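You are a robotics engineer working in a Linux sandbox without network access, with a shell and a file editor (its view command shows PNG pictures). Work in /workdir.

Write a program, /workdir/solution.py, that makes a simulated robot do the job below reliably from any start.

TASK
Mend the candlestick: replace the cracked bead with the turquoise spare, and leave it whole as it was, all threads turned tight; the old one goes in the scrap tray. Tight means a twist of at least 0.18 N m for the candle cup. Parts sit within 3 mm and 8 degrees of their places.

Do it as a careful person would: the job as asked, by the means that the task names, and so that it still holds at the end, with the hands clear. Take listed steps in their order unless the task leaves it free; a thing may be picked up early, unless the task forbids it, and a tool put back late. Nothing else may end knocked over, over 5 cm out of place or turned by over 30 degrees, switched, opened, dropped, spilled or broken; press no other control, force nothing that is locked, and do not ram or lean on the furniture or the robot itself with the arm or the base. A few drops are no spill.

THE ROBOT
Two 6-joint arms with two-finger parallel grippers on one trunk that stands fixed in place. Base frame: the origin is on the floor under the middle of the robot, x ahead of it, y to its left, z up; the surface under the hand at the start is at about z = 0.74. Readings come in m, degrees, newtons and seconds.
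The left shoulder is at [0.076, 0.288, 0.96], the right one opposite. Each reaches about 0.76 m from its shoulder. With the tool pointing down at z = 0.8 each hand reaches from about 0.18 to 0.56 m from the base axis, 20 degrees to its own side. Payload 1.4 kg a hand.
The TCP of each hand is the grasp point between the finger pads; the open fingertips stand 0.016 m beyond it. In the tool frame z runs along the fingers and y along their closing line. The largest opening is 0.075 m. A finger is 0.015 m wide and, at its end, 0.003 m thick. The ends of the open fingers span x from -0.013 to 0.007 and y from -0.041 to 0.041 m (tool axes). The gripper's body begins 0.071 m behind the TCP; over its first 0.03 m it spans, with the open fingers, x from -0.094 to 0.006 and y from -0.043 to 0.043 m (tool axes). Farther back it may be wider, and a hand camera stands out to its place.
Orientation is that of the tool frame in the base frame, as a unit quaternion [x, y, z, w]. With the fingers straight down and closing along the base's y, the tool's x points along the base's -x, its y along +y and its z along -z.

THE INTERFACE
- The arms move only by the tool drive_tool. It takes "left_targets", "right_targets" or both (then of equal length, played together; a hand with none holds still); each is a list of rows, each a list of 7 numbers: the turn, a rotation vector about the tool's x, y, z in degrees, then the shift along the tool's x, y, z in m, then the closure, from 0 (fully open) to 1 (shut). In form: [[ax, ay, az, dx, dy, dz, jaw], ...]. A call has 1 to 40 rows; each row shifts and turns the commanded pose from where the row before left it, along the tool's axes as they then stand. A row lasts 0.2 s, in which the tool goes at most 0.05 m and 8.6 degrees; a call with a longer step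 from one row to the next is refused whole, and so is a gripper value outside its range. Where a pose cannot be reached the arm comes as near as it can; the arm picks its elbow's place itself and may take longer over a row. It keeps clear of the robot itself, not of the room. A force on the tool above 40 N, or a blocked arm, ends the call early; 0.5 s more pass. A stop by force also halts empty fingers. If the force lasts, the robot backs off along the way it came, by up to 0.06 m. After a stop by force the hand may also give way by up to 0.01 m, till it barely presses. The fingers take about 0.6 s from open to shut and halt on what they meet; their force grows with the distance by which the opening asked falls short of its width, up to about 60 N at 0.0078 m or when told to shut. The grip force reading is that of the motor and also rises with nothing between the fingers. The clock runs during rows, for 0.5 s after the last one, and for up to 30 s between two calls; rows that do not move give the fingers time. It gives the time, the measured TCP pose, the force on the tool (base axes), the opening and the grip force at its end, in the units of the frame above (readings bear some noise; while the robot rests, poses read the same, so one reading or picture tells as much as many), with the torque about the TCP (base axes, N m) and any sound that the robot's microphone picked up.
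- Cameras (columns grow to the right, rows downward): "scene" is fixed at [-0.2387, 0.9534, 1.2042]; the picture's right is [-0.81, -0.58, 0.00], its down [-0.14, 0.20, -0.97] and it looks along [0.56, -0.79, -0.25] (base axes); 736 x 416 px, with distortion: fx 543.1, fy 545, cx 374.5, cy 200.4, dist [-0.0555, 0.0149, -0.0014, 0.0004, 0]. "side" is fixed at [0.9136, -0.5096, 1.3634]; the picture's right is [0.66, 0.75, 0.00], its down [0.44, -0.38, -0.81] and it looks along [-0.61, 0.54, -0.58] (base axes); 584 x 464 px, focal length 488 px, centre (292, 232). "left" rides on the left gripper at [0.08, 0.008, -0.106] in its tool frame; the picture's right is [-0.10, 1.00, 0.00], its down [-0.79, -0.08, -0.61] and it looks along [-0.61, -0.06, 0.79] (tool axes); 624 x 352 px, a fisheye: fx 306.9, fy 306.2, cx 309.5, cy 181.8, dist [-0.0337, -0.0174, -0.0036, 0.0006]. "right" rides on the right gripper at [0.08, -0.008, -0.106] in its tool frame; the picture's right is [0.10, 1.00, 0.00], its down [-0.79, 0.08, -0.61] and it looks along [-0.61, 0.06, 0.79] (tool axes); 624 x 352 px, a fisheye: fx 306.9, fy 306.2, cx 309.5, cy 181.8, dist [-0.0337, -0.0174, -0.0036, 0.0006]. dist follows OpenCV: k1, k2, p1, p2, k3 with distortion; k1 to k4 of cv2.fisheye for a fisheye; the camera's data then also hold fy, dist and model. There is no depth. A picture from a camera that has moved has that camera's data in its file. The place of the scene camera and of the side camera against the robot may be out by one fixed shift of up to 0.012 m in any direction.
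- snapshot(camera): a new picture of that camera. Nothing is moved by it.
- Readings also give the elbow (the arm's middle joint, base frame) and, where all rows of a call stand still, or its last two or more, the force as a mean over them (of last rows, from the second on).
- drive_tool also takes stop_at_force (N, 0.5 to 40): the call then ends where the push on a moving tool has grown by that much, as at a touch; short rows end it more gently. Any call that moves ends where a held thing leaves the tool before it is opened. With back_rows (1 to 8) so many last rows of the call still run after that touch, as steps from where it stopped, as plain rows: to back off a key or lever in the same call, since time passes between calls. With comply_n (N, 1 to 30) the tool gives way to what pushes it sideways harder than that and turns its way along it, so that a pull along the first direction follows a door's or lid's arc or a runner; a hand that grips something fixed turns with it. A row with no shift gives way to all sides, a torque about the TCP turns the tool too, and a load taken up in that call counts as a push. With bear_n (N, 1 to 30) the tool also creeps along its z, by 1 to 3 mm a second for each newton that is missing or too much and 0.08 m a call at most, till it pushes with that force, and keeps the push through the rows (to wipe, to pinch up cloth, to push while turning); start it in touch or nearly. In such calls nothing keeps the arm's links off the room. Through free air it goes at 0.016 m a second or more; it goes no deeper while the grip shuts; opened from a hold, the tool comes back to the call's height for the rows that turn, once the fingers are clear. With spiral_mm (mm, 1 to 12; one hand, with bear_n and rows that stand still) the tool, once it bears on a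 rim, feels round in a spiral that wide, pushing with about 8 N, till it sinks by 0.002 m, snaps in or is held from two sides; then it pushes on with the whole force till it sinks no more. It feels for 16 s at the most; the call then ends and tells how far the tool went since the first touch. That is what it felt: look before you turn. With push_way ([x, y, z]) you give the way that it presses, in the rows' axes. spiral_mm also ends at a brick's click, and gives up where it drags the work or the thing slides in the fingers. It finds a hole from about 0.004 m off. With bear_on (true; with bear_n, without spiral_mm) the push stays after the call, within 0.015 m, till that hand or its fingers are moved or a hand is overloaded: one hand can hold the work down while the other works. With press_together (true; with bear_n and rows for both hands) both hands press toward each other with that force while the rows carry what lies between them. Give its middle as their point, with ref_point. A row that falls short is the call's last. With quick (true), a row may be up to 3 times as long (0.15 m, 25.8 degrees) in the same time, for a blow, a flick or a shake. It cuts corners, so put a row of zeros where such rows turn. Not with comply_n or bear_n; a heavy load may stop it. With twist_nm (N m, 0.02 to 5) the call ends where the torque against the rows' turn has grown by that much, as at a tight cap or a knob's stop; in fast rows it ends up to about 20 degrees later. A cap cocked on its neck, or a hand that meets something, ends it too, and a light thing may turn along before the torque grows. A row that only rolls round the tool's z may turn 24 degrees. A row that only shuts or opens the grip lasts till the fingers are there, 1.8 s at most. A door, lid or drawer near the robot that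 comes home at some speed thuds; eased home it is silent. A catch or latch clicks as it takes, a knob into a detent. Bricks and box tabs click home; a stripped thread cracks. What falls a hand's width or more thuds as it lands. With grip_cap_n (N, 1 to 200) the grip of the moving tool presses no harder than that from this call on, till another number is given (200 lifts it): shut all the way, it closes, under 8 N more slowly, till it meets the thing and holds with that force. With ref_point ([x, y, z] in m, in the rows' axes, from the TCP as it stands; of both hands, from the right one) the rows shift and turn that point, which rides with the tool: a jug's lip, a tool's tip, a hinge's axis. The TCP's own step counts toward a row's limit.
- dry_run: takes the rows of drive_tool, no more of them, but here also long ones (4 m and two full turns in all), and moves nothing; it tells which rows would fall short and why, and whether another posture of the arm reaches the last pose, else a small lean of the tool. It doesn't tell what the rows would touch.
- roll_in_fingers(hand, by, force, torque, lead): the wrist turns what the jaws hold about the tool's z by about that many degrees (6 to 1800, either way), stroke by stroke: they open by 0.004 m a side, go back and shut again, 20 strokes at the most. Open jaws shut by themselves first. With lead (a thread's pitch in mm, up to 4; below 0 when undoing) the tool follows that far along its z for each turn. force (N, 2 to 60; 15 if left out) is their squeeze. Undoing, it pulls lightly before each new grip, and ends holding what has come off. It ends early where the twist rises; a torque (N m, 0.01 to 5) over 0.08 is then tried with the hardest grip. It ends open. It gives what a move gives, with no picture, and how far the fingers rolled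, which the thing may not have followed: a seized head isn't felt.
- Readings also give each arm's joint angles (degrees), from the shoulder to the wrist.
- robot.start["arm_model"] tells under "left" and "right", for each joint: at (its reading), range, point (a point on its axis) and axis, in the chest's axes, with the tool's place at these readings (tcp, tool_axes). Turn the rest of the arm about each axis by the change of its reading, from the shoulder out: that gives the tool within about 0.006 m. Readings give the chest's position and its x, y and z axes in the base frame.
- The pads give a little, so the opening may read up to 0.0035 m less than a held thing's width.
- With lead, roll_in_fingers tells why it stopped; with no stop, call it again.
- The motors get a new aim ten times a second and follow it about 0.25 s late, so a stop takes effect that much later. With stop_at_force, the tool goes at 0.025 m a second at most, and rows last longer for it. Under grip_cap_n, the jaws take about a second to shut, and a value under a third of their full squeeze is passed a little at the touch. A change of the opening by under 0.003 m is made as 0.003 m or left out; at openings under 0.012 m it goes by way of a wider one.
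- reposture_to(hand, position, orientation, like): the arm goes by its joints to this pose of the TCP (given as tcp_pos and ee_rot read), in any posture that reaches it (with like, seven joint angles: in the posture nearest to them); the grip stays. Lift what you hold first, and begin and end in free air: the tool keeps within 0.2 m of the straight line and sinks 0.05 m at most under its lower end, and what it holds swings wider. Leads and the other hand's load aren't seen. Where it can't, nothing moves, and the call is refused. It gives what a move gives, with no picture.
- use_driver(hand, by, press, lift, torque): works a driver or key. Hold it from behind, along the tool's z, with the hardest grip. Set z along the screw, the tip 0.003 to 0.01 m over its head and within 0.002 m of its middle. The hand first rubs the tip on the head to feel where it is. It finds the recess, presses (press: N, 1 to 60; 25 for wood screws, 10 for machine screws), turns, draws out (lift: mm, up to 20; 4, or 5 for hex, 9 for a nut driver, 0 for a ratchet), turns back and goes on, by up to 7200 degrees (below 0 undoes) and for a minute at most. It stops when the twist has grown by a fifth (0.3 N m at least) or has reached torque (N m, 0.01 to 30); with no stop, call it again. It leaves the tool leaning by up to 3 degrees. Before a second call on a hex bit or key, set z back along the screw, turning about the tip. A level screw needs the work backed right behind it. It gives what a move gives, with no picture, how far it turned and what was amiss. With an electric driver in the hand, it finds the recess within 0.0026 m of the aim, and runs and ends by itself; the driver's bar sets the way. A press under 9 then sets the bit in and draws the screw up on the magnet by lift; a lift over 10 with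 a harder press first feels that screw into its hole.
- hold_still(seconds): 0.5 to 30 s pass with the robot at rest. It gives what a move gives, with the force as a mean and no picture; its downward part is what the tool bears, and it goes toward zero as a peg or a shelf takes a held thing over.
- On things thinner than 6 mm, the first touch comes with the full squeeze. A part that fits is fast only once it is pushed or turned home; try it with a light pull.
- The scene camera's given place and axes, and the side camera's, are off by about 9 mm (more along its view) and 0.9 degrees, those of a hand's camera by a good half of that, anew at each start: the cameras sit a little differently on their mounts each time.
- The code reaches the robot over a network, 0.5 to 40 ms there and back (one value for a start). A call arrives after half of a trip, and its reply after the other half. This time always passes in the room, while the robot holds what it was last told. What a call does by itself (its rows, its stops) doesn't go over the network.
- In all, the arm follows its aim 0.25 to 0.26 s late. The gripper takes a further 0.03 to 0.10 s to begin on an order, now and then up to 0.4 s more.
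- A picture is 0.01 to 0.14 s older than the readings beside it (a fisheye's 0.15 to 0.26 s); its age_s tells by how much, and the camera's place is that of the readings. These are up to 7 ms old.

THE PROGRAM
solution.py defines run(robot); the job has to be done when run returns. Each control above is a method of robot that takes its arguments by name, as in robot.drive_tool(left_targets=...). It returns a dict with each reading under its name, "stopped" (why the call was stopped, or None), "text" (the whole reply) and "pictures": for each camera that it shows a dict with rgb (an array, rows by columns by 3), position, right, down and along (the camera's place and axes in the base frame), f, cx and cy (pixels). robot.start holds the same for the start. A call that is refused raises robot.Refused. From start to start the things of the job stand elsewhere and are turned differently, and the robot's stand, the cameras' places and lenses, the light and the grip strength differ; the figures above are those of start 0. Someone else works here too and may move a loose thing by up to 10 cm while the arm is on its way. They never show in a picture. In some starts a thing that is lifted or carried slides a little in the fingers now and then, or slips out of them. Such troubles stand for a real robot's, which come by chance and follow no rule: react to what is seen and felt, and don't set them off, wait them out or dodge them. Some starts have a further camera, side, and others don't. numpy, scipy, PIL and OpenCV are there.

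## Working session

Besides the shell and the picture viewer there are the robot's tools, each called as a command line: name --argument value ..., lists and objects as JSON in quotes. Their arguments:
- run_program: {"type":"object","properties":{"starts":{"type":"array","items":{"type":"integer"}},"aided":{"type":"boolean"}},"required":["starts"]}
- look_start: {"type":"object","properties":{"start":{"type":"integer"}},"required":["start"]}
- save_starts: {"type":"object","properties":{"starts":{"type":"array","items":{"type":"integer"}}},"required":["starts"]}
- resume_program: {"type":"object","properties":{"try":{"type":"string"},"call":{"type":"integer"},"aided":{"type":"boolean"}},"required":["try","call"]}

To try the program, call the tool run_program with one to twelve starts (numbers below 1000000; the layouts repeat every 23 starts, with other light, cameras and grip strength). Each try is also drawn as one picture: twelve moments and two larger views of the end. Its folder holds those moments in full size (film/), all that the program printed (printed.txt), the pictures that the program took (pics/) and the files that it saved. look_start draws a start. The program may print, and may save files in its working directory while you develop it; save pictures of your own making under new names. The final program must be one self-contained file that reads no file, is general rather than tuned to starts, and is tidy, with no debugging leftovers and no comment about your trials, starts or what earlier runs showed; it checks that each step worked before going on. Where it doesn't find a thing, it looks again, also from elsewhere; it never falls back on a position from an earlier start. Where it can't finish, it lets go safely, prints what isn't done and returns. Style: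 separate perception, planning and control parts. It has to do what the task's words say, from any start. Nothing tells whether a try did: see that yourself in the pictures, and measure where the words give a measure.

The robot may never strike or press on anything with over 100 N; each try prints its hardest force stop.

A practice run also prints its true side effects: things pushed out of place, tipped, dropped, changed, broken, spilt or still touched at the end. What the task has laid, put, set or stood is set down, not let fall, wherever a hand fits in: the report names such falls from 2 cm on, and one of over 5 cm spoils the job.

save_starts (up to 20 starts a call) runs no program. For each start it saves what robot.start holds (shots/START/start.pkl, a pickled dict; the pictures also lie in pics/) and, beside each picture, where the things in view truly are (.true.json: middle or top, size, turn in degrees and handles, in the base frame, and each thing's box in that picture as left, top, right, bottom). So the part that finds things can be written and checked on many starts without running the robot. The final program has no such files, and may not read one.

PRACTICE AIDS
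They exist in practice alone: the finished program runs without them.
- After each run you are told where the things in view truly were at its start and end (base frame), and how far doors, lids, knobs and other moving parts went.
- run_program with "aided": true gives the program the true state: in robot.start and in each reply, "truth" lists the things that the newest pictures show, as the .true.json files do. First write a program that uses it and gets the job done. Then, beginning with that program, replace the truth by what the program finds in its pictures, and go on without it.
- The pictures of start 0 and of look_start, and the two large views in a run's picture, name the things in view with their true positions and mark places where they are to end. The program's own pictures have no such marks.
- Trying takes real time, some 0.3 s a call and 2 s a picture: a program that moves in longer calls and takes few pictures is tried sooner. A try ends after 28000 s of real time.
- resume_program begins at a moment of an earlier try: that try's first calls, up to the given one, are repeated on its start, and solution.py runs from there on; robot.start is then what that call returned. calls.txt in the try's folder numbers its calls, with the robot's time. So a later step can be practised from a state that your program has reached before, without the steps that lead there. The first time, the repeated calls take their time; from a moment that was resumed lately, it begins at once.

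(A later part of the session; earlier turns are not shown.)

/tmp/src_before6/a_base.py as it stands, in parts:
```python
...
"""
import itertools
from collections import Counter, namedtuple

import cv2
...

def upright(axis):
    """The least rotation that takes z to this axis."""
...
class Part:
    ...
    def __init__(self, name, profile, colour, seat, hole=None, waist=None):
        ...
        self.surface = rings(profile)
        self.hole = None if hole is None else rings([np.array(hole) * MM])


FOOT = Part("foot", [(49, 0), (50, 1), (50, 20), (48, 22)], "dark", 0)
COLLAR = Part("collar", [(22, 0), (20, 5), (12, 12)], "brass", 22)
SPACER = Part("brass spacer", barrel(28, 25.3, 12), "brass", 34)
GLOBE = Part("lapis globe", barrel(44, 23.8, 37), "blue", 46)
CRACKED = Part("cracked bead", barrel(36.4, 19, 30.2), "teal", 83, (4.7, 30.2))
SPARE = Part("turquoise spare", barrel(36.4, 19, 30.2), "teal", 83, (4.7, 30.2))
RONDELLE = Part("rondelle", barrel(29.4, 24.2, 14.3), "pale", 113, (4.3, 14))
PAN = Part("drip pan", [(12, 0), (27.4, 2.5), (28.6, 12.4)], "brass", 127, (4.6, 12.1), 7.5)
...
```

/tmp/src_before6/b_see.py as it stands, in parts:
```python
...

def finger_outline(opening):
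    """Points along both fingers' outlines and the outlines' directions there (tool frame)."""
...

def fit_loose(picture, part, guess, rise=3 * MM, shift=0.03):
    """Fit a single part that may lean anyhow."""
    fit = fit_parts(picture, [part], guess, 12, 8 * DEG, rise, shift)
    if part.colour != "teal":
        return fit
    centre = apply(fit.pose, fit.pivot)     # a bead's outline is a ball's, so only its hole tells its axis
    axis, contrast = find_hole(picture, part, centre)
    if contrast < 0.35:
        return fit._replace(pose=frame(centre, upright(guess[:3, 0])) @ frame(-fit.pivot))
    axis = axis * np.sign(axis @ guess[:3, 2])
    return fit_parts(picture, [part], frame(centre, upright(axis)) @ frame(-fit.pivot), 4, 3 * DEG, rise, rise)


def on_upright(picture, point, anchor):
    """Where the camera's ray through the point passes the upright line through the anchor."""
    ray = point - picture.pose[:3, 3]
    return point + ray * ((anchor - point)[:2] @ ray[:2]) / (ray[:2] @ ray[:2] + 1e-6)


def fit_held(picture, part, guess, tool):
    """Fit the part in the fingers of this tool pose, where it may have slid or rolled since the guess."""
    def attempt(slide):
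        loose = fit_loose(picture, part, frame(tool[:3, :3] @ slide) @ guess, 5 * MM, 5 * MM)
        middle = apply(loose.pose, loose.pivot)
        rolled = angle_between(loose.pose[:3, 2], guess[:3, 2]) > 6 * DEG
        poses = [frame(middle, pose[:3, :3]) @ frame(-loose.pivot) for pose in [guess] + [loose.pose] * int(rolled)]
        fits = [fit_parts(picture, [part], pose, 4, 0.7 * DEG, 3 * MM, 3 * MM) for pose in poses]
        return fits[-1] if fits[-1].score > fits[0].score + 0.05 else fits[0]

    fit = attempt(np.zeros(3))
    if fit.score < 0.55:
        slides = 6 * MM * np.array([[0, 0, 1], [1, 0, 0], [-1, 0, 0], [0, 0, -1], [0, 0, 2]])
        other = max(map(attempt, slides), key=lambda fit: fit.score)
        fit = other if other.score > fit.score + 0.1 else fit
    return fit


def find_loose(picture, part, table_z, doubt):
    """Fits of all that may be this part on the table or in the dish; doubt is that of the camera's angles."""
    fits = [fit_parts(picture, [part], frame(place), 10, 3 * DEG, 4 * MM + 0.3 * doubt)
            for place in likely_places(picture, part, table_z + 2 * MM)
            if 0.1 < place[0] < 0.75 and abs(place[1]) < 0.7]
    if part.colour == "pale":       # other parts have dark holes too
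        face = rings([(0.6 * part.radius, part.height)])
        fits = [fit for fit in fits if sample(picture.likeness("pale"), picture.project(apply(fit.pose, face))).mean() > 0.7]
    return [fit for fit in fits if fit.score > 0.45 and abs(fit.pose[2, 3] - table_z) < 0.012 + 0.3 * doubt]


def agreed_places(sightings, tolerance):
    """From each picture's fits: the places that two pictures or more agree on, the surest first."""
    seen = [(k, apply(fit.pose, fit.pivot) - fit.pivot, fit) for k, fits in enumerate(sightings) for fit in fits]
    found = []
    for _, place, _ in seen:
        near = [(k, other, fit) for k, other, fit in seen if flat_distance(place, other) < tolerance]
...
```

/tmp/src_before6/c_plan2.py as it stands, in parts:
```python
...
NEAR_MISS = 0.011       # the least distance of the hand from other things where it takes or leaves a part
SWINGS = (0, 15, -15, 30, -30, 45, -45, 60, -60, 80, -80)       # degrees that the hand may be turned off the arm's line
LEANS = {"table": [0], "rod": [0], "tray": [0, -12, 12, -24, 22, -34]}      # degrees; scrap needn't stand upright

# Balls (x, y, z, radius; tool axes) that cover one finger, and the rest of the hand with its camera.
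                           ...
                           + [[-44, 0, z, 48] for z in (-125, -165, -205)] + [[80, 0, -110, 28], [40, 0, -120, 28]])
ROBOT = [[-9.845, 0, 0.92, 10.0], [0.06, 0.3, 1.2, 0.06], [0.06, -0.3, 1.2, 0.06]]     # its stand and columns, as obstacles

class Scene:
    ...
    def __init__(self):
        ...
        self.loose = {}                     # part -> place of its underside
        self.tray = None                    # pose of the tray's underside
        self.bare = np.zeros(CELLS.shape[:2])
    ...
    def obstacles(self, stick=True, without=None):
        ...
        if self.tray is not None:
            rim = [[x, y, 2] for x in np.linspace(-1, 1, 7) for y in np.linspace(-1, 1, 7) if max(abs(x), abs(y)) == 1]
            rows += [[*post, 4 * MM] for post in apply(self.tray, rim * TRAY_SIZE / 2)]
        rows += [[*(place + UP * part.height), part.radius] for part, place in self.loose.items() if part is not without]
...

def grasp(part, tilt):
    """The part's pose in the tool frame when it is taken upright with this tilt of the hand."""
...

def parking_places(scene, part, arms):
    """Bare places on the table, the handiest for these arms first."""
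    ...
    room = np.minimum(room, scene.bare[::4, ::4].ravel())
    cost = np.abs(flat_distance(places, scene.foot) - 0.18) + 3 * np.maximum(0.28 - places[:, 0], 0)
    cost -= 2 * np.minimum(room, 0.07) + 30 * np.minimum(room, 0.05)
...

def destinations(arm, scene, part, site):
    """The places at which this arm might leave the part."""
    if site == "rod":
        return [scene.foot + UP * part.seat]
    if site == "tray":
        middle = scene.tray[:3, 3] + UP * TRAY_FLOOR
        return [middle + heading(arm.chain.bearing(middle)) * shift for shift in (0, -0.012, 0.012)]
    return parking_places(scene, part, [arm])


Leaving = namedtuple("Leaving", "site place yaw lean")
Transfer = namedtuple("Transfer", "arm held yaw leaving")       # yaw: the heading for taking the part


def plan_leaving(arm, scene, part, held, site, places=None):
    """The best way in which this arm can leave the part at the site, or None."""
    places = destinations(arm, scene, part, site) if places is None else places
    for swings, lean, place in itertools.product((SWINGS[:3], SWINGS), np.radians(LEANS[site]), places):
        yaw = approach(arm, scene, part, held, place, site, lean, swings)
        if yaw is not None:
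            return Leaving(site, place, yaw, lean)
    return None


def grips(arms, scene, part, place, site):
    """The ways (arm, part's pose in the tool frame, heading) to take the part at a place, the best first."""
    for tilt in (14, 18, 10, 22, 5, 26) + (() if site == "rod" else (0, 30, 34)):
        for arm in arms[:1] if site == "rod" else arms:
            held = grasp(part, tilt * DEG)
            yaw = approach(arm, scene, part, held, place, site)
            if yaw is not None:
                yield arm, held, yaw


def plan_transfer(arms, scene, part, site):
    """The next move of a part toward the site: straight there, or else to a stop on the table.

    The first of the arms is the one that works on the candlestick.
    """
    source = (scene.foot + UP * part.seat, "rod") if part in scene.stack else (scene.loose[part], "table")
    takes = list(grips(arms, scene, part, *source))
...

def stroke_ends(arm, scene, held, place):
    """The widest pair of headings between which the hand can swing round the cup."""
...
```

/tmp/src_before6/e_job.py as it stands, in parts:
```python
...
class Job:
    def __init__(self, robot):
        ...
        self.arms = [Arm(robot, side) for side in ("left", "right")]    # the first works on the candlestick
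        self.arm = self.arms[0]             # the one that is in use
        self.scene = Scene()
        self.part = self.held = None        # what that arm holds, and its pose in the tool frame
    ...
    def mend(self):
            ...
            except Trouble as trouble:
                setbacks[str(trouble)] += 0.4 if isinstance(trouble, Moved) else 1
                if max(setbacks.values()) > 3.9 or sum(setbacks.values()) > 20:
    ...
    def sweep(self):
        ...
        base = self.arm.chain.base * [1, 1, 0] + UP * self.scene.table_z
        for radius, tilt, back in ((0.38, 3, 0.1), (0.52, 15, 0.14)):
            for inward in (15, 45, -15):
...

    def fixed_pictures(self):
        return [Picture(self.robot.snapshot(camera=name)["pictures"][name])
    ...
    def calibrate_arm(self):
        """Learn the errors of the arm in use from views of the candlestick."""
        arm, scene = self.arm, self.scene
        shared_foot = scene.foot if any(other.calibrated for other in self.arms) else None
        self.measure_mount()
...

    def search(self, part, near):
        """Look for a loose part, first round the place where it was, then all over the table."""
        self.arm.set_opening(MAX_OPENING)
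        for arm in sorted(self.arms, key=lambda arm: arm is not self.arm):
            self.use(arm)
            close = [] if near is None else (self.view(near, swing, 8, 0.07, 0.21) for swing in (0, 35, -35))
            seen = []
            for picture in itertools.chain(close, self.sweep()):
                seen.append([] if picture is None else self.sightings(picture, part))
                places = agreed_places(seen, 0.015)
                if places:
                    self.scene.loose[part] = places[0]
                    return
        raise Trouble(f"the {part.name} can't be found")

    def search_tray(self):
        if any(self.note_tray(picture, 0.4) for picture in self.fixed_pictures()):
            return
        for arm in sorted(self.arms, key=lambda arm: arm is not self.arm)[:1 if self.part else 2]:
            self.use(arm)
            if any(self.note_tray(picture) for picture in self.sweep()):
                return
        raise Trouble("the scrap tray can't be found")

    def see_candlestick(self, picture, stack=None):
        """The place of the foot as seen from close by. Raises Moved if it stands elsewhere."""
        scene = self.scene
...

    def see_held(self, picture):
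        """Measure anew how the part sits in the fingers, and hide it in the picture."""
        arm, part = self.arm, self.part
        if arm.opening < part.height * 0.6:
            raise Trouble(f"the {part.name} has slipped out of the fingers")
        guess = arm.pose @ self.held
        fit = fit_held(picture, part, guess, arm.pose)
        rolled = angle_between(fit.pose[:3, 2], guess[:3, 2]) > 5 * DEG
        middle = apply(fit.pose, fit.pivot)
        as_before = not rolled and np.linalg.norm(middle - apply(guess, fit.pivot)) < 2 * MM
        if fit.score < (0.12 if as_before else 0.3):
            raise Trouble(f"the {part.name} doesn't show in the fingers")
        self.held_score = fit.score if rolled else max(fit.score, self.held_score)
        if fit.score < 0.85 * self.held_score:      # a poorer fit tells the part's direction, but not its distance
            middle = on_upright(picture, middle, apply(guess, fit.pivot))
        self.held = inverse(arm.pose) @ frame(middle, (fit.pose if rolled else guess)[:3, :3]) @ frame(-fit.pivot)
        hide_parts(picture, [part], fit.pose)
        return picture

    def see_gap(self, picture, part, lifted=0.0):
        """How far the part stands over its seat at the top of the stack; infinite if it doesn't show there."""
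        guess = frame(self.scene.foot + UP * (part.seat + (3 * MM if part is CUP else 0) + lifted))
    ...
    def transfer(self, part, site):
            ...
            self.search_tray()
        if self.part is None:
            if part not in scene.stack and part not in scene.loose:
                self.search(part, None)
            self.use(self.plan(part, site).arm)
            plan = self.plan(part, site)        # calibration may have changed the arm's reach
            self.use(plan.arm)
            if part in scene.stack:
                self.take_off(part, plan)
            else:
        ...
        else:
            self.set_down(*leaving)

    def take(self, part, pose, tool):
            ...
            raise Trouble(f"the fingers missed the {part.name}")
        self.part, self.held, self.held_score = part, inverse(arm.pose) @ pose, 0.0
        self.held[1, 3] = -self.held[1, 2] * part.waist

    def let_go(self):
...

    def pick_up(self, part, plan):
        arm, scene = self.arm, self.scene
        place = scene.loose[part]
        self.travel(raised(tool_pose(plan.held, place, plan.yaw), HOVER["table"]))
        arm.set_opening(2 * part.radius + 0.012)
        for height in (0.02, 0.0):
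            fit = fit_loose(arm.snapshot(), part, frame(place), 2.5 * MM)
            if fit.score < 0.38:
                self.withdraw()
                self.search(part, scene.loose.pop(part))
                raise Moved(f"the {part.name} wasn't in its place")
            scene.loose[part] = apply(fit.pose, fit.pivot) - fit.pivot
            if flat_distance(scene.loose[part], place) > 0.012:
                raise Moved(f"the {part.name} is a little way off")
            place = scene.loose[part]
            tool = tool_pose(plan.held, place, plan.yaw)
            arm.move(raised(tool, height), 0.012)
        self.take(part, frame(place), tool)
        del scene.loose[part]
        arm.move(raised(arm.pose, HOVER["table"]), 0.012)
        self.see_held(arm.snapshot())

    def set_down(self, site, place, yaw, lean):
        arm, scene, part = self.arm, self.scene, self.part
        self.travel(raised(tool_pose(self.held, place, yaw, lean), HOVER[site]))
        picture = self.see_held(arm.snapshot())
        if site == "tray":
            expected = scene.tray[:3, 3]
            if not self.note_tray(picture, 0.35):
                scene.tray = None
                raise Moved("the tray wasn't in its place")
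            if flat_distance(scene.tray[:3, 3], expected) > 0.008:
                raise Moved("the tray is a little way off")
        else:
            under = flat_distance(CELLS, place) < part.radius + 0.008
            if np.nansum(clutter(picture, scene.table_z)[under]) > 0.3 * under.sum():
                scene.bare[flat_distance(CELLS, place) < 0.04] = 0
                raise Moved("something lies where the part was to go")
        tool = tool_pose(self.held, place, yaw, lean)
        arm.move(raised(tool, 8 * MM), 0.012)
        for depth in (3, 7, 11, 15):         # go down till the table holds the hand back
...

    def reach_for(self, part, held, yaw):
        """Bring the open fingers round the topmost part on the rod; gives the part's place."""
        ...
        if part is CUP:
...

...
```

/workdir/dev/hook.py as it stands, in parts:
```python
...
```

```bash
cd /workdir && cat dev/ed.py && cp -r src /tmp/src_before6 && cat > /tmp/e1.py <<'E'
import sys;sys.path.insert(0,'/workdir/dev')
from ed import *
sub('/workdir/src/a_base.py',[('import itertools\n','import itertools\nimport re\n'),
('''def upright(axis):''','''def wrapped(angle):
    return (angle + np.pi) % (2 * np.pi) - np.pi


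def upright(axis):'''),
('''        self.hole = None if hole is None else rings([np.array(hole) * MM])
''','''        self.hole = None if hole is None else rings([np.array(hole) * MM])
        self.tumbles = self.height > self.radius    # whether it can come to rest other than flat

    def posed(self, middle, axis):
        return frame(middle, upright(axis)) @ frame(-UP * self.height / 2)

    def footing(self, pose):
        """The point of the floor under its middle when it rests in this pose."""
        return np.r_[apply(pose, UP * self.height / 2)[:2], apply(pose, self.surface)[:, 2].min()]
''')])
f='/workdir/src/b_see.py'
sub(f,[('''def finger_outline(opening):''','''def support(picture, part, pose):
    """The share of the part's outline that the picture bears out with the part just there."""
    return fit_parts(picture, [part], pose, 3, 1e-5, 1e-6, 1e-6).score


def finger_outline(opening):''')])
between(f,'def fit_loose(','def on_upright(','''def fit_loose(picture, part, guess, rise=3 * MM, shift=0.03):
    """Fit a single part that may lean otherwise than guessed."""
    fit = fit_parts(picture, [part], guess, 12, 8 * DEG, rise, shift)
    if part.colour != "teal":
        return fit
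    centre = apply(fit.pose, fit.pivot)     # a bead's outline is a ball's, so only its hole tells its axis
    axis, contrast = find_hole(picture, part, centre)
    if contrast < 0.35:                     # then its axis lies across the line of sight
        sight = unit(centre - picture.pose[:3, 3])
        along = sight @ guess[:3, 2]
        axis = guess[:3, 2] - sight * along * (abs(along) > 0.45)
    return fit_parts(picture, [part], part.posed(centre, axis * np.sign(axis @ guess[:3, 2])), 4, 3 * DEG, rise, rise)


def fit_tumbled(picture, part, middle, rise=3 * MM):
    """Fit a part whose middle is about here, whichever way it lies."""
    if part.colour == "teal":
        return fit_loose(picture, part, part.posed(middle, UP), rise)
    axes = [heading(2.4 * k) * np.sqrt(1 - z * z) + UP * z for k, z in enumerate(np.linspace(0.97, -0.97, 40))]
    return max((fit_parts(picture, [part], part.posed(middle, axis), 12, 15 * DEG, rise) for axis in axes),
               key=lambda fit: fit.count * np.sqrt(fit.score))


def resting_pose(pictures, part, middle):
    """The pose of a tumbled part that all these pictures together bear out best."""
    axes = [fit_tumbled(picture, part, middle).pose[:3, 2] for picture in pictures]
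    trials = [[fit_parts(picture, [part], part.posed(middle, axis), 6, 3 * DEG) for picture in pictures]
              for axis in [UP] + axes + [-axis for axis in axes if part is CUP]]
    fits = max(trials, key=lambda fits: sum(fit.count * fit.score for fit in fits))
    weights = [fit.count * fit.score ** 2 + 1e-6 for fit in fits]
    return part.posed(np.average([apply(fit.pose, fit.pivot) for fit in fits], axis=0, weights=weights),
                      np.average([fit.pose[:3, 2] for fit in fits], axis=0, weights=weights))


''')
between(f,'def find_loose(','def agreed_places(','''def find_loose(picture, part, table_z, doubt):
    """Fits of all that may be this part on the table or in the dish; doubt is that of the camera's angles."""
    fits, rise = [], 4 * MM + 0.3 * doubt
    for place in likely_places(picture, part, table_z + 2 * MM):
        if 0.1 < place[0] < 0.75 and abs(place[1]) < 0.7:
            fit = fit_parts(picture, [part], frame(place), 10, 3 * DEG, rise)
            if part.tumbles and fit.score < 0.65:
                fit = max(fit, fit_tumbled(picture, part, place + fit.pivot, rise), key=lambda fit: fit.score)
            fits.append(fit)
    if part.colour == "pale":       # other parts have dark holes too
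        face = rings([(0.6 * part.radius, part.height)])
        fits = [fit for fit in fits if sample(picture.likeness("pale"), picture.project(apply(fit.pose, face))).mean() > 0.7]
    return [fit for fit in fits if fit.score > 0.45 and abs(part.footing(fit.pose)[2] - table_z) < 0.008 + rise]


''')
f='/workdir/src/c_plan2.py'
sub(f,[('''SWINGS = (0, 15, -15, 30, -30, 45, -45, 60, -60, 80, -80)       # degrees that the hand may be turned off the arm's line
LEANS = {"table": [0], "rod": [0], "tray": [0, -12, 12, -24, 22, -34]}      # degrees; scrap needn't stand upright
''','''SWINGS = np.radians([0, 15, -15, 30, -30, 45, -45, 60, -60, 80, -80, 100, -100])    # of the hand off the arm's line
TILT_RANGE = np.radians([-34, 42])      # of the hand when it is down at the table
'''),
('[[-9.845, 0, 0.92, 10.0]','[[-9.845, 0, 0.885, 10.0]'),
('''        self.tray = None                    # pose''','''        self.axes = {}                      # part -> its axis, for loose parts that have been examined
        self.tray = None                    # pose'''),
('rim = [[x, y, 2] for','rim = [[x, y, 1.5] for'),
('[[*post, 4 * MM] for post','[[*post, 0.0] for post'),
('3 * np.maximum(0.28 - places[:, 0], 0)','3 * np.maximum(0.32 - places[:, 0], 0)'),
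])
between(f,'def grasp(part, tilt):','def parking_places(','''# Where a part is taken or left: on the "rod", the "table" or in the "tray"; the point of the floor under it;
# the hand's heading; and how far part and hand lean back there, away from that heading.
Spot = namedtuple("Spot", "site place yaw lean")
Transfer = namedtuple("Transfer", "arm held taking leaving")    # held: the part's pose in the tool frame


def stance(part, spot):
    """The pose in which the part rests at the spot."""
    pose = turn_about(UP * part.height / 2, np.cross(heading(spot.yaw), UP) * spot.lean)
    return frame(spot.place - part.footing(pose)) @ pose


def grasp(part, tilt, lean=0.0):
    """The part's pose in the tool frame when it leans back this far and is taken with this tilt of the hand."""
    pose = stance(part, Spot("table", np.zeros(3), 0.0, lean))
    waist = apply(pose, UP * part.waist)
    tip_room = 5 * MM if part.height > 0.02 else 1.2 * MM
    depth = FINGER_REACH - (waist[2] - tip_room - 7 * MM * abs(np.sin(tilt))) / np.cos(tilt)
    axes = attitude(0.0, tilt)
    return inverse(frame(waist - axes[:, 2] * max(depth, 3 * MM), axes)) @ pose


def grip_tilt(held):
    """The tilt of the hand at which the held part is upright."""
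    return np.arctan2(-held[0, 2], -held[2, 2])


def tool_pose(held, place, yaw):
    """The tool pose with this heading that has the held part upright at the place."""
    axes = attitude(yaw, grip_tilt(held))
    axes = upright(axes @ held[:3, 2]).T @ axes
    return frame(place - axes @ held[:3, 3], axes)


def spot_pose(part, held, spot):
    """The tool pose that has the held part resting at the spot."""
    return stance(part, spot) @ tool_pose(held, np.zeros(3), spot.yaw)


def approach(arm, scene, part, held, place, site, lean=0.0, swings=SWINGS):
    """The spot with the first of these swings from which the arm can take or set the part at the place; or None."""
    distance = flat_distance(place, arm.chain.base)
    if distance > 0.66:
        return None
    rise = HOVER[site] + 0.012 + (ROD_TOP - part.seat if site == "rod" else 0)
    obstacles = scene.obstacles(stick=site != "rod", without=part)
    balls = hand_balls(2 * part.radius + 0.012)
    for swing in swings:
        spot = Spot(site, place, arm.chain.bearing(place) + swing, lean)
        pose = spot_pose(part, held, spot)
        ends = [pose, raised(pose, rise)]
        if (min(clearance(end, balls, obstacles).min() for end in ends) > NEAR_MISS and not cramped(arm, pose)
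                and all(arm.chain.posture(end, 4 * DEG) is not None for end in ends)):
            return spot
        if swing == 0 and distance > 0.4 and arm.chain.posture(pose, 0.0) is None:
            return None
    return None


''')
between(f,'def destinations(','def stroke_ends(','''def destinations(arm, scene, part, site):
    """The places at which this arm might leave the part."""
    if site == "rod":
        return [scene.foot + UP * part.seat]
    if site == "tray":
        offsets = itertools.product((0, 0.024, -0.024), (0, 0.015, -0.015), [TRAY_FLOOR])
        return apply(scene.tray, np.array(sorted(offsets, key=np.linalg.norm)))
    return parking_places(scene, part, [arm])


def leans(held, site):
    """The leans with which the held part may be left at the site, the best first."""
    tilt = grip_tilt(held)
    if site == "rod":
        return [0.0] if -6 * DEG < tilt < 29 * DEG else []
    if site == "tray":      # scrap needn't stand upright
        return np.radians([14, 2, 26, -10, 36, -20, -30]) - tilt
    return sorted({np.clip(tilt, *(share * TILT_RANGE)) - tilt for share in (1, 0.85, 0.7)}, key=abs)


def plan_leaving(arm, scene, part, held, site, places=None):
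    """The best spot at the site at which this arm can leave the part, or None."""
    places = destinations(arm, scene, part, site) if places is None else places
    for lean, swings, place in itertools.product(leans(held, site), (SWINGS[:3], SWINGS[3:]), places):
        spot = approach(arm, scene, part, held, place, site, lean, swings)
        if spot is not None:
            return spot
    return None


def grips(arms, scene, part, place, site):
    """The ways (arm, part's pose in the tool frame, spot) to take an upright part at a place, the best first."""
    for tilt in (14, 18, 10, 22, 5, 26) + (() if site == "rod" else (0, 30, 34, -8, -16, -24, -32)):
        for arm in arms[:1] if site == "rod" else arms:
            held = grasp(part, tilt * DEG)
            spot = approach(arm, scene, part, held, place, site)
            if spot is not None:
                yield arm, held, spot


def righting_grips(arms, scene, part):
    """The ways to take a tipped part; first those after which the hand can tilt it upright, or most nearly so."""
    place, axis = scene.loose[part], scene.axes[part]
    ways = []
    for top, side in itertools.product([axis] if part is CUP else [axis, -axis], (1, -1)):
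        lean, yaw = side * angle_between(top, UP), np.arctan2(-side * top[1], -side * top[0])
        for tilt in np.linspace(*TILT_RANGE, 12):
            leaving = np.clip(tilt - lean, *TILT_RANGE)
            ways.append((4 * abs(tilt - lean - leaving) + np.hypot(tilt - 8 * DEG, leaving - 8 * DEG), tilt, lean, yaw))
    for (_, tilt, lean, yaw), arm in itertools.product(sorted(ways), arms):
        askew = np.radians([0, 8, -8, 16, -16]) / max(abs(np.sin(lean)), 0.2)
        held = grasp(part, tilt, lean)
        spot = approach(arm, scene, part, held, place, "table", lean, wrapped(yaw + askew - arm.chain.bearing(place)))
        if spot is not None:
            yield arm, held, spot


def plan_transfer(arms, scene, part, site):
    """The next move of a part toward the site: straight there, or else to a stop on the table.

    The first of the arms is the one that works on the candlestick.
    """
    if part in scene.stack:
        takes = list(grips(arms, scene, part, scene.foot + UP * part.seat, "rod"))
    elif angle_between(scene.axes.get(part, UP), UP) < 18 * DEG:
        takes = list(grips(arms, scene, part, scene.loose[part], "table"))
    else:
        takes = list(itertools.islice(righting_grips(arms, scene, part), 3))
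        site = site if site == "tray" else "table"
    if not takes:
        raise Trouble(f"no arm can take the {part.name}")
    for arm, held, taking in takes[:2] if site == "tray" else takes:
        leaving = plan_leaving(arm, scene, part, held, site) if site != "rod" or arm is arms[0] else None
        if leaving is not None:
            return Transfer(arm, held, taking, leaving)

    if site == "rod":
        onward_arms = arms[:1]
    else:
        onward_arms = [arm for arm in arms if site == "tray" and plan_leaving(arm, scene, part, takes[0][1], site)]
    for onward, (arm, held, taking) in itertools.product(onward_arms, takes[:4]):
        stops = [place for place in parking_places(scene, part, [arm, onward])[:40]
                 if any(approach(onward, scene, part, grasp(part, tilt * DEG), place, "table") for tilt in (14, 22))]
        leaving = plan_leaving(arm, scene, part, held, "table", stops)
        if leaving is not None:
            return Transfer(arm, held, taking, leaving)
    raise Trouble(f"the {part.name} can't be brought to the {site}")


''')
f='/workdir/src/e_job.py'
sub(f,[('''                setbacks[str(trouble)] += 0.4''','''                setbacks[re.sub(r"\\d", "", str(trouble))] += 0.4'''),
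('''        for radius, tilt, back in ((0.38, 3, 0.1), (0.52, 15, 0.14)):''','''        for radius, tilt, back in ((0.38, 3, 0.1), (0.52, 15, 0.14), (0.25, -14, 0.02)):'''),
('''    def fixed_pictures(self):''','''    def circle(self, place):
        """Pictures of a place on the table from several sides."""
        for swing in (0, 50, -50):
            picture = self.view(place, swing, 4, 0.06, 0.19)
            if picture is not None:
                yield picture

    def fixed_pictures(self):'''),
('''            self.set_down(*leaving)''','''            self.set_down(leaving)'''),
('''        self.part, self.held, self.held_score = part, inverse(arm.pose) @ pose, 0.0
        self.held[1, 3] = -self.held[1, 2] * part.waist
''','''        self.part, self.held, self.held_score = part, inverse(arm.pose) @ pose, 0.0
        self.held[1, 3] = -self.held[1, 2] * part.waist
'''),
('''        place = self.reach_for(part, plan.held, plan.yaw)''','''        place = self.reach_for(part, plan.held, plan.taking.yaw)'''),
('''tool_pose(plan.held, place, plan.yaw))
        scene.stack.pop()''','''tool_pose(plan.held, place, plan.taking.yaw))
        scene.stack.pop()'''),
('''        _, held, yaw = next(grips''','''        _, held, spot = next(grips'''),
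('''        self.reach_for(CUP, held, yaw)''','''        self.reach_for(CUP, held, spot.yaw)'''),
('''        self.tight = True
''','''        print(f"The candle cup is tightened with about {gauge.peak:.2f} N m.")
        self.tight = True
'''),
('''        if self.part is None:
            arm.set_opening(arm.opening + 0.012)
        self.withdraw()
''','''        if self.part is None:
            arm.set_opening(arm.opening + 0.012)
        elif self.part is CUP and np.linalg.norm((arm.pose @ self.held)[:3, 3] - scene.foot - UP * ROD_TOP) < 8 * MM:
            if not self.lift_cup(7 * MM):       # its thread has caught
                self.let_go()
                scene.stack.append(CUP)
        self.withdraw()
'''),
('''        arm = self.arm
        arm.stay(4)''','''        arm, scene = self.arm, self.scene
        arm.stay(4)'''),
])
between(f,'    def search(self, part, near):','    def search_tray(self):','''    def search(self, part, near):
        """Look for a loose part, first round the place where it was, then all over the table."""
        self.arm.set_opening(MAX_OPENING)
        for arm in sorted(self.arms, key=lambda arm: arm is not self.arm):
            self.use(arm)
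            examined = []
            for picture in itertools.chain([] if near is None else self.circle(near), self.sweep()):
                for fit in sorted(self.sightings(picture, part), key=lambda fit: -fit.score):
                    place = part.footing(fit.pose)
                    if all(flat_distance(place, other) > 0.03 for other in examined):
                        examined.append(place)
                        if self.examine(part, place):
                            return
        raise Trouble(f"the {part.name} can't be found")

    def examine(self, part, place):
        """Look whether the part really is at this place and, if so, note how it lies."""
        pictures = list(self.circle(place))
        places = agreed_places([[fit for fit in self.sightings(picture, part) if flat_distance(fit.pose[:3, 3], place) < 0.06]
                                for picture in pictures], 0.015)
        if places:
            pose = resting_pose(pictures, part, places[0] + UP * part.height / 2) if part.tumbles else frame(places[0])
            self.scene.loose[part], self.scene.axes[part] = part.footing(pose), pose[:3, 2]
        return bool(places)

''')
between(f,'    def see_held(self, picture):','    def see_gap(','''    def see_held(self, picture):
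        """Check how the part sits in the fingers, and hide it in the picture."""
        arm, part = self.arm, self.part
        if arm.opening < part.height * 0.6:
            raise Trouble(f"the {part.name} has slipped out of the fingers")
        guess = arm.pose @ self.held
        fit, as_before = fit_held(picture, part, guess, arm.pose), support(picture, part, guess)
        clear_view = fit.score > 0.85 * self.held_score
        if fit.score > 0.3 and (clear_view or fit.score > as_before + 0.15):
            rolled = angle_between(fit.pose[:3, 2], guess[:3, 2]) > 5 * DEG
            middle = apply(fit.pose, fit.pivot)
            if not (clear_view or rolled):      # a poor fit tells the part's direction, but not its distance
                middle = on_upright(picture, middle, apply(guess, fit.pivot))
            self.held = inverse(arm.pose) @ frame(middle, (fit.pose if rolled else guess)[:3, :3]) @ frame(-fit.pivot)
            self.held_score = max(fit.score, self.held_score)
        elif as_before < 0.12:
            raise Trouble(f"the {part.name} doesn't show in the fingers")
        hide_parts(picture, [part], arm.pose @ self.held)
        return picture

''')
between(f,'    def pick_up(self, part, plan):','    def reach_for(','''    def pick_up(self, part, plan):
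        arm, scene, spot = self.arm, self.scene, plan.taking
        self.travel(raised(spot_pose(part, plan.held, spot), HOVER["table"]))
        arm.set_opening(2 * part.radius + 0.012)
        for height in (0.02, 0.0):
            guess = stance(part, spot)
            fit = fit_loose(arm.snapshot(), part, guess, 2.5 * MM)
            tipped = part not in scene.axes and angle_between(fit.pose[:3, 2], UP) > 22 * DEG
            if fit.score < 0.38 or tipped:
                self.withdraw()
                self.search(part, scene.loose.pop(part))
                raise Moved(f"the {part.name} wasn't as expected")
            shift = apply(fit.pose, fit.pivot) - apply(guess, fit.pivot)
            scene.loose[part] = spot.place + shift
            if np.linalg.norm(shift[:2]) > 0.012:
                raise Moved(f"the {part.name} is a little way off")
            spot = spot._replace(place=scene.loose[part])
            arm.move(raised(spot_pose(part, plan.held, spot), height), 0.012)
        self.take(part, stance(part, spot), spot_pose(part, plan.held, spot))
        del scene.loose[part]
        scene.axes.pop(part, None)
        arm.move(raised(arm.pose, HOVER["table"]), 0.012)
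        self.see_held(arm.snapshot())

    def set_down(self, spot):
        arm, scene, part = self.arm, self.scene, self.part
        self.travel(raised(spot_pose(part, self.held, spot), HOVER[spot.site]))
        picture = self.see_held(arm.snapshot())
        if spot.site == "tray":
            expected = scene.tray[:3, 3]
            if not self.note_tray(picture, 0.35):
                scene.tray = None
                raise Moved("the tray wasn't in its place")
            if flat_distance(scene.tray[:3, 3], expected) > 0.008:
                raise Moved("the tray is a little way off")
        else:
            under = flat_distance(CELLS, spot.place) < part.radius + 0.008
            if np.nansum(clutter(picture, scene.table_z)[under]) > 0.3 * under.sum():
                scene.bare[flat_distance(CELLS, spot.place) < 0.04] = 0
                raise Moved("something lies where the part was to go")
        tool = spot_pose(part, self.held, spot)
        arm.move(raised(tool, 8 * MM), 0.012)
        for depth in (3, 7, 11, 15):         # go down till the table holds the hand back
            arm.move(raised(tool, -depth * MM), 4 * MM, learn=False)
            if arm.position[2] > tool[2, 3] - (depth - 2) * MM:
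                break
        scene.loose[part] = part.footing(arm.pose @ self.held)
        self.let_go()
        arm.move(raised(arm.pose, HOVER[spot.site] + 5 * MM), 0.012)
        fit = fit_loose(arm.snapshot(), part, frame(scene.loose[part]))
        if fit.score < 0.35 or (spot.site == "table" and abs(spot.lean) > 25 * DEG):
            raise Trouble(f"the {part.name} doesn't stand where it was set down")
        scene.loose[part] = apply(fit.pose, fit.pivot) - fit.pivot
        self.scrapped |= part is CRACKED and scene.in_tray(scene.loose[part])

''')
sub('/workdir/dev/hook.py',[("""'tilt', round(angle_between(r.held[:3, 2], -UP) / DEG), 'yaw', round(r.yaw / DEG), r.leaving.site, mm(r.leaving.place)))""","""'tilt', round(grip_tilt(r.held) / DEG), 'yaw', round(r.taking.yaw / DEG), 'leans', round(r.taking.lean / DEG), round(r.leaving.lean / DEG), r.leaving.site, mm(r.leaving.place)))"""),
("""lambda s, site, p, y, l: (mm(p), round((y - s.arm.chain.bearing(p)) / DEG), round(l / DEG), site), lambda r, s, site, p, y, l: [mm(v - p) for v in s.scene.loose.values()][-1])""","""lambda s, t: (mm(t.place), round((t.yaw - s.arm.chain.bearing(t.place)) / DEG), round(t.lean / DEG), t.site), lambda r, s, t: [mm(v - t.place) for v in s.scene.loose.values()][-1])
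wrap(Job, 'examine', lambda s, p, w: mm(w), lambda r, s, p, w: r and (mm(s.scene.loose[p]), np.round(s.scene.axes[p] * 100)))"""),
("j = u(j); j.arm","j = u(j); j.scene.__dict__.setdefault('axes', {}); j.arm")])
sub('/workdir/dev/t2.py',[("tilt=angle_between(p.held[:3,2],-UP)/DEG","tilt=grip_tilt(p.held)/DEG"),("raised(tool_pose(p.held,srcp,p.yaw),max","raised(spot_pose(part,p.held,p.taking),max"),("HOVER[\"rod\"]),p.yaw)])","HOVER[\"rod\"]),p.taking.yaw)])"),("else: del sc.loose[part]","else: del sc.loose[part];sc.axes.pop(part,0)"),("raised(tool_pose(p.held,l.place,l.yaw,l.lean)","raised(spot_pose(part,p.held,l)"),("((p.yaw,srcp)","((p.taking.yaw,srcp)")])
E
python3 /tmp/e1.py && cat > /tmp/f6.py <<'E'
import sys,time;sys.path.insert(0,'/workdir')
from dev.ck import *
np.set_printoptions(precision=3,suppress=True,linewidth=200)
for ck,part,site in(('runs/031_start174/ck282.pkl','CRACKED','tray'),(sorted(glob.glob('runs/031_start172/ck*.pkl'),key=lambda x:int(x.split('ck')[1][:-4]))[-1],'PAN','rod')):
    S,job=load(ck);globals().update({k:v for k,v in S.items() if k[0]!='_'})
    print([round(grip_tilt(grasp(CUP,t*DEG,l*DEG))/DEG) for t,l in((14,0),(-20,0),(30,90),(-30,-90))], np.abs(spot_pose(CUP,grasp(CUP,.5,1.2),Spot('table',np.zeros(3),.3,1.2))[:3,:3]-attitude(.3,.5)).max())
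    t=time.time()
    try:
        p=plan_transfer(job.arms,job.scene,S[part],site);print(p.arm.side,grip_tilt(p.held)/DEG,p.taking,p.leaving)
    except Trouble as e: print(e,{k.name:v for k,v in job.scene.loose.items()})
    print(time.time()-t)
E
python3 /tmp/f6.py; cat dev/t2b.sh
```

```text
def sub(f,pairs):
    f='/workdir/'+f;s=open(f).read()
    for a,b in pairs:
        assert s.count(a)==1,(f,a,s.count(a))
        s=s.replace(a,b)
    open(f,'w').write(s)
def between(f,a,b,new):
    f='/workdir/'+f;s=open(f).read();i=s.index(a);j=s.index(b,i) if b else len(s)
    open(f,'w').write(s[:i]+new+s[j:])
cp src/c_plan2.py /tmp/c2_orig.py
sed 's/^        if all(clear(pose, berth) for pose in poses(way)):/        if all(clear(pose, berth) for pose in poses(way)) and not BER.__setitem__(0,berth):/; s/^HOVER =/BER=[0]\nHOVER =/' /tmp/c2_orig.py > src/c_plan2.py; sed "s/hand_balls(.05,part,held))\[-1\]$/hand_balls(.05,part,held))[-1];BER[0]<.04 and o.append(f'<{BER[0]}>')/" dev/t2.py > dev/t2b.py; python3 -m dev.t2b | sed -E 's/\[[-0-9. ]+\]//g; s/:[lr]14 / /g' | cut -c1-200; cp /tmp/c2_orig.py src/c_plan2.pyTraceback (most recent call last):
  File "/tmp/e1.py", line 3, in <module>
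    sub('/workdir/src/a_base.py',[('import itertools\n','import itertools\nimport re\n'),
    ~~~^^^^^^^^^^^^^^^^^^^^^^^^^^^^^^^^^^^^^^^^^^^^^^^^^^^^^^^^^^^^^^^^^^^^^^^^^^^^^^^^^^
    ('''def upright(axis):''','''def wrapped(angle):
    ^^^^^^^^^^^^^^^^^^^^^^^^^^^^^^^^^^^^^^^^^^^^^^^^
    ...<13 lines>...
            return np.r_[apply(pose, UP * self.height / 2)[:2], apply(pose, self.surface)[:, 2].min()]
            ^^^^^^^^^^^^^^^^^^^^^^^^^^^^^^^^^^^^^^^^^^^^^^^^^^^^^^^^^^^^^^^^^^^^^^^^^^^^^^^^^^^^^^^^^^
    ''')])
    ^^^^^^
  File "/workdir/dev/ed.py", line 2, in sub
    f='/workdir/'+f;s=open(f).read()
                      ~~~~^^^
FileNotFoundError: [Errno 2] No such file or directory: '/workdir//workdir/src/a_base.py'
python3.13: can't open file '/tmp/f6.py': [Errno 2] No such file or directory
```

```bash
cd /workdir && sed -i "s#'/workdir/src/#'src/#g; s#'/workdir/dev/hook#'dev/hook#; s#'/workdir/dev/t2#'dev/t2#" /tmp/e1.py && python3 /tmp/e1.py; cat > /tmp/f6.py <<'E'
import sys,time;sys.path.insert(0,'/workdir')
from dev.ck import *
np.set_printoptions(precision=3,suppress=True,linewidth=200)
for ck,part,site in(('runs/031_start174/ck282.pkl','CRACKED','tray'),(sorted(glob.glob('runs/031_start172/ck*.pkl'),key=lambda x:int(x.split('ck')[1][:-4]))[-1],'PAN','rod')):
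    S,job=load(ck);globals().update({k:v for k,v in S.items() if k[0]!='_'})
    print([round(grip_tilt(grasp(CUP,t*DEG,l*DEG))/DEG) for t,l in((14,0),(-20,0),(30,90),(-30,-90))], np.abs(spot_pose(CUP,grasp(CUP,.5,1.2),Spot('table',np.zeros(3),.3,1.2))[:3,:3]-attitude(.3,.5)).max())
    t=time.time()
    try:
        p=plan_transfer(job.arms,job.scene,S[part],site);print(p.arm.side,grip_tilt(p.held)/DEG,p.taking,p.leaving)
    except Trouble as e: print(e,{k.name:v for k,v in job.scene.loose.items()})
    print(time.time()-t)
E
python3 /tmp/f6.py | sed 's/np.float64//g;s/array//g'
```

```text
[14, -20, -60, 60] 3.874406351300763e-11
left 14.0 Spot(site='rod', place=([0.383, 0.045, 0.832]), yaw=(-0.6693773845161661), lean=0.0) Spot(site='tray', place=([0.226, 0.248, 0.753]), yaw=(-0.5657407003327262), lean=(-0.593411945678072))
0.24230599403381348
[14, -20, -60, 60] 3.874406351300763e-11
left 34.00000000000001 Spot(site='table', place=([ 0.208, -0.051,  0.747]), yaw=(-2.917995928308985), lean=0.0) Spot(site='table', place=([ 0.32 , -0.06 ,  0.746]), yaw=(-0.9453112865556664), lean=(0.0))
0.4041004180908203
```

```bash
cd /workdir && cat > /tmp/f7.py <<'E'
import sys,time;sys.path.insert(0,'/workdir')
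from dev.show import *
S=src();globals().update({k:v for k,v in S.items() if k[0]!='_'})
np.set_printoptions(precision=3,suppress=True,linewidth=200)
R=Run(S,'031_start163');ps=[]
for e0 in R.L:
  if 430<=e0['n']<=450:
    e,p=R.get(e0['n']);t=time.time();hide_parts(p,MENDED[:-1],frame(e['foot']))
    fs=find_loose(p,CUP,e['foot'][2],0);print(e['n'],round(time.time()-t,1),[(round(f.score,2),CUP.footing(f.pose),f.pose[:3,2].round(1)) for f in fs])
    if e['n'] in(433,435,438): ps.append(p)
P=resting_pose(ps,CUP,np.array([.25,-.255,.765]));print(CUP.footing(P),P[:3,2])
# axis check at pick-up of upright parts
A={}
for d in sorted(glob.glob('runs/03[01]_*')):
    R=Run(S,d[5:])
    for i,e in enumerate(R.L):
        if e['tag0'].endswith('pick_up') and e['part'] is None:
            nx=[x for x in R.L[i:i+3] if x['part']]
            if not nx: continue
            nx=nx[0];part=R.P[nx['part']];e,p=R.get(e['n']);g=nx['tool']@nx['held'];g=frame([g[0,3],g[1,3],e['foot'][2]+(.004 if part is SPARE else 0)])
            f=fit_loose(p,part,g,2.5*MM);A.setdefault(part.name,[]).append((angle_between(f.pose[:3,2],UP)/DEG,f.score));del e['pic']
for k,v in A.items(): v=np.array(v);print(k,len(v),np.sort(v[:,0])[-5:].round(),np.sort(v[:,1])[:4].round(2))
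E
python3 /tmp/f7.py | sed 's/np.float64//g;s/array//g' & sh dev/t2b.sh > /tmp/t2out; wait; cat /tmp/t2out
```

```text
430 2.5 [((0.83), ([ 0.247, -0.256,  0.745]), ([ 0.5,  0.5, -0.7]))]
433 1.5 [((0.87), ([ 0.245, -0.255,  0.746]), ([-0.5, -0.4,  0.8])), ((0.61), ([0.664, 0.05 , 0.749]), ([-0.2, -1. ,  0.2]))]
435 2.7 [((0.93), ([ 0.246, -0.256,  0.743]), ([ 0.5,  0.5, -0.7])), ((0.54), ([ 0.692, -0.087,  0.754]), ([-0.4, -0.7,  0.6]))]
438 2.9 [((0.81), ([ 0.246, -0.256,  0.746]), ([-0.5, -0.4,  0.7])), ((0.61), ([ 0.739, -0.196,  0.745]), ([ 0.2, -0. ,  1. ])), ((0.55), ([0.672, 0.037, 0.745]), ([-0.8,  0.3,  0.5])), ((0.51), ([ 0.626, -0.075,  0.757]), ([-0.5,  0.8,  0.3]))]
440 3.8 [((0.52), ([ 0.663, -0.153,  0.746]), ([-0.9,  0.2, -0.5])), ((0.85), ([ 0.543, -0.317,  0.748]), ([ 0.2, -0.1, -1. ])), ((0.57), ([ 0.721, -0.051,  0.745]), ([-0.6, -0.2,  0.8])), ((1.0), ([ 0.544, -0.285,  0.749]), ([ 1. ,  0.1, -0.1]))]
442 2.1 [((0.53), ([ 0.694, -0.189,  0.745]), ([ 0.2, -0. ,  1. ])), ((0.6), ([ 0.728, -0.083,  0.759]), ([-0.1, -1. ,  0.2]))]
444 3.6 [((0.53), ([ 0.671, -0.115,  0.744]), ([-0.9,  0.2, -0.5])), ((0.75), ([ 0.545, -0.271,  0.75 ]), ([-0.,  0.,  1.])), ((0.54), ([0.642, 0.076, 0.751]), ([-0.2, -1. ,  0.2])), ((0.53), ([ 0.73 , -0.001,  0.748]), ([-0.8, -0.5,  0.3])), ((0.47), ([ 0.606, -0.022,  0.759]), ([-0.1, -1. ,  0.2]))]
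446 2.8 [((0.52), ([ 0.665, -0.154,  0.745]), ([-0.9,  0.2, -0.4])), ((0.53), ([ 0.724, -0.048,  0.745]), ([-0.6, -0.2,  0.8]))]
448 2.7 [((0.53), ([ 0.7  , -0.198,  0.745]), ([ 0.2, -0. ,  1. ])), ((0.46), ([ 0.612, -0.079,  0.759]), ([-0.5,  0.8,  0.3])), ((0.64), ([0.64 , 0.021, 0.748]), ([-0.4, -0.7,  0.6]))]
450 3.2 [((0.58), ([0.648, 0.08 , 0.755]), ([-0.6, -0.8,  0. ])), ((0.47), ([0.727, 0.013, 0.747]), ([-0.4, -0.7,  0.6]))]
[ 0.247 -0.256  0.742] [-0.495 -0.433  0.753]
turquoise spare 44 [6. 6. 6. 7. 7.] [0.62 0.64 0.65 0.66]
rondelle 40 [2. 2. 2. 3. 3.] [0.52 0.55 0.6  0.61]
drip pan 40 [1. 1. 1. 1. 2.] [0.75 0.76 0.76 0.77]
candle cup 44 [2. 2. 3. 3. 7.] [0.62 0.64 0.64 0.68]
cracked bead 16 [5. 6. 6. 6. 7.] [0.63 0.65 0.66 0.68]
0 l 7 7  cup pan ron bea spa spa ron pan cup 2s
1 r 7 7  cup pan:r14[0, 15] ron bea spa ron pan cup 2s
2 r 7 7  <0> cup:r14[0, 15] <0> pan:r14[0, -15] ron bea:r14L12 spa ron pan <0> <0> cup:r14[15, 0] 3s
3 r 7 7  cup pan ron bea:r14L12 spa ron pan cup 2s
4 r 7 7  cup pan ron:r14[0, -15] bea spa ron:r14[-15, 0] pan cup 1s
5 r 7 7  cup:r14[0, 15] pan ron bea:r14L12 spa ron pan cup:r14[15, 0] 2s
6 r 7 7  cup pan ron bea bea spa ron pan cup 8s
7 r 7 7  cup pan:r14[0, 15] ron bea:r14L22 spa ron pan cup 3s
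8 r 7 7  cup pan:r14[0, -15] ron:r14[0, 15] bea spa ron:r14[15, 0] pan cup 2s
9 r 7 7  cup pan ron bea bea spa ron pan cup 3s
10 r 7 7  cup:r14[0, 15] pan ron bea:r14L22 spa ron pan cup:r14[15, 0] 3s
11 r 7 7  cup <0.025> pan:r14[0, 15] <0.025> ron <0.025> bea spa <0.025> ron pan cup 1s
12 r 7 7  cup pan ron bea spa ron pan cup 1s
13 l 7 7  cup pan ron bea:l14[0, 100] <0.025> <0.025> spa:l18 ron pan cup 2s
14 r 7 7  cup pan ron bea spa ron pan cup 1s
15 r 7 7  cup pan ron bea bea:l14L12 spa ron pan cup 5s
16 l 7 7  cup pan ron:l14[0, -15] bea spa spa ron:l14[-15, 0] pan cup 2s
17 r 7 7  cup pan ron bea:r14L22 spa ron pan cup 3s
18 r 7 7  cup <0.025> pan <0.025> ron bea spa ron <0.025> <0.025> pan cup 2s
19 r 7 7  cup pan:r14[0, 15] ron bea:r14L22 spa ron pan cup 3s
20 r 7 7  cup pan ron bea bea:l14L12 spa ron pan cup 3s
21 r 7 7  cup pan ron bea spa ron pan cup 1s
22 r 7 7  cup pan:r14[0, -15] ron bea:r14L22 spa ron pan cup 3s
```

```bash
cd /workdir && cat > /tmp/f8.py <<'E'
import sys,time;sys.path.insert(0,'/workdir')
from dev.show import *
S=src();globals().update({k:v for k,v in S.items() if k[0]!='_'})
R=Run(S,'031_start163');ims=[]
for n in (433,438,440,444,448):
    e,p=R.get(n);hide_parts(p,MENDED[:-1],frame(e['foot']))
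    for f in find_loose(p,CUP,e['foot'][2],0):
        if f.score>.6:
            full=2*np.pi*.017*p.focal[0]/np.linalg.norm(f.pose[:3,3]-p.pose[:3,3])/2.5
            e['tag']=f"{n} s{f.score:.2f} c{f.count:.0f}/{full:.0f}";ims.append(over(S,e,p,[([CUP],f.pose)],40,3))
sheet(ims,5)
E
python3 /tmp/f8.py
```

```text
(no output)
```

View /workdir/pics/z.png

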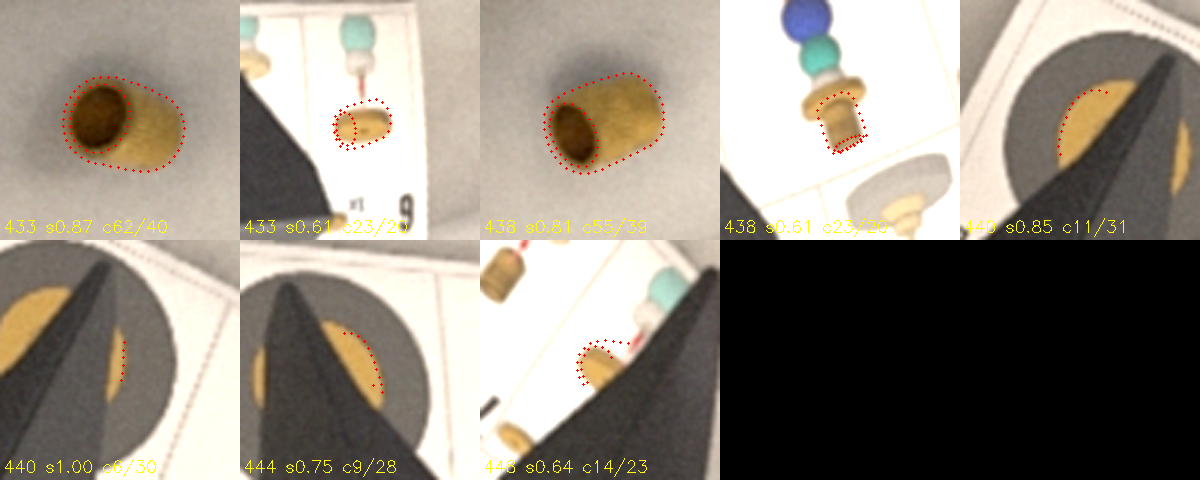

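```bash
cd /workdir && cat > /tmp/e2.py <<'E'
import sys;sys.path.insert(0,'/workdir/dev')
from ed import *
sub('src/b_see.py',[('''            if part.tumbles and fit.score < 0.65:
                fit = max(fit, fit_tumbled(picture, part, place + fit.pivot, rise), key=lambda fit: fit.score)
            fits.append(fit)
''','''            if part.tumbles and fit.score < 0.65:
                tumbled = fit_tumbled(picture, part, place + fit.pivot, rise)
                fit = tumbled if tumbled.score > 0.65 else fit
            fits += [fit] * bool(fit.count > 15)
''')])
s=open('/workdir/dev/hook.py').read()
s=s.replace("def run(robot):","""MISCHIEF = []
_travel = Job.travel
def travel(s, goal):
    key = s.part and (s.part.name.split()[-1], s.scrapped)
    if key in MISCHIEF:
        MISCHIEF.remove(key)
        rng = np.random.default_rng(int(abs(s.scene.foot[1]) * 1e7) + N[0]); places = parking_places(s.scene, s.part, [s.arm])[:40]
        for _ in range(300):
            lean = rng.choice([-1, 1]) * rng.uniform(25, 60) * DEG * s.part.tumbles
            spot = approach(s.arm, s.scene, s.part, s.held, places[rng.integers(len(places))], 'table', lean, [rng.uniform(-80, 80) * DEG])
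            if spot and -38 * DEG < grip_tilt(s.held) + lean < 55 * DEG: break
        h = rng.uniform(0.04, 0.07); note('MISCHIEF', key, mm(spot.place), round(spot.lean / DEG), mm(h))
        _travel(s, raised(spot_pose(s.part, s.held, spot), h)); s.arm.set_opening(0.07); s.arm.grip(45)
        raise Stopped('test drop of ' + key[0])
    return _travel(s, goal)
Job.travel = travel
def run(robot):""")
open('/workdir/dev/hook.py','w').write(s)
E
python3 /tmp/e2.py; cat dev/build.sh; sh dev/build.sh dev && sed -i "s/^MISCHIEF = \[\]/MISCHIEF = [('cup', False), ('bead', False), ('spare', True), ('cup', True)]/" solution.py && python3 -c "import ast;ast.parse(open('solution.py').read())" && grep -c MISCHIEF solution.py
```

```text
#!/bin/sh
# usage: build.sh            -> final;  build.sh dev [checkpoint]
cd /workdir
cat src/a_base.py src/b_see.py src/c_plan.py src/c_plan2.py src/d_arm.py src/e_job.py > solution.py
if [ "$1" = dev ]; then
  if [ -n "$2" ]; then sed "s#^RESUME = None#RESUME = '/workdir/$2'#" dev/hook.py >> solution.py; else cat dev/hook.py >> solution.py; fi
fi
python3 -c "exec(open('solution.py').read())"
4
```

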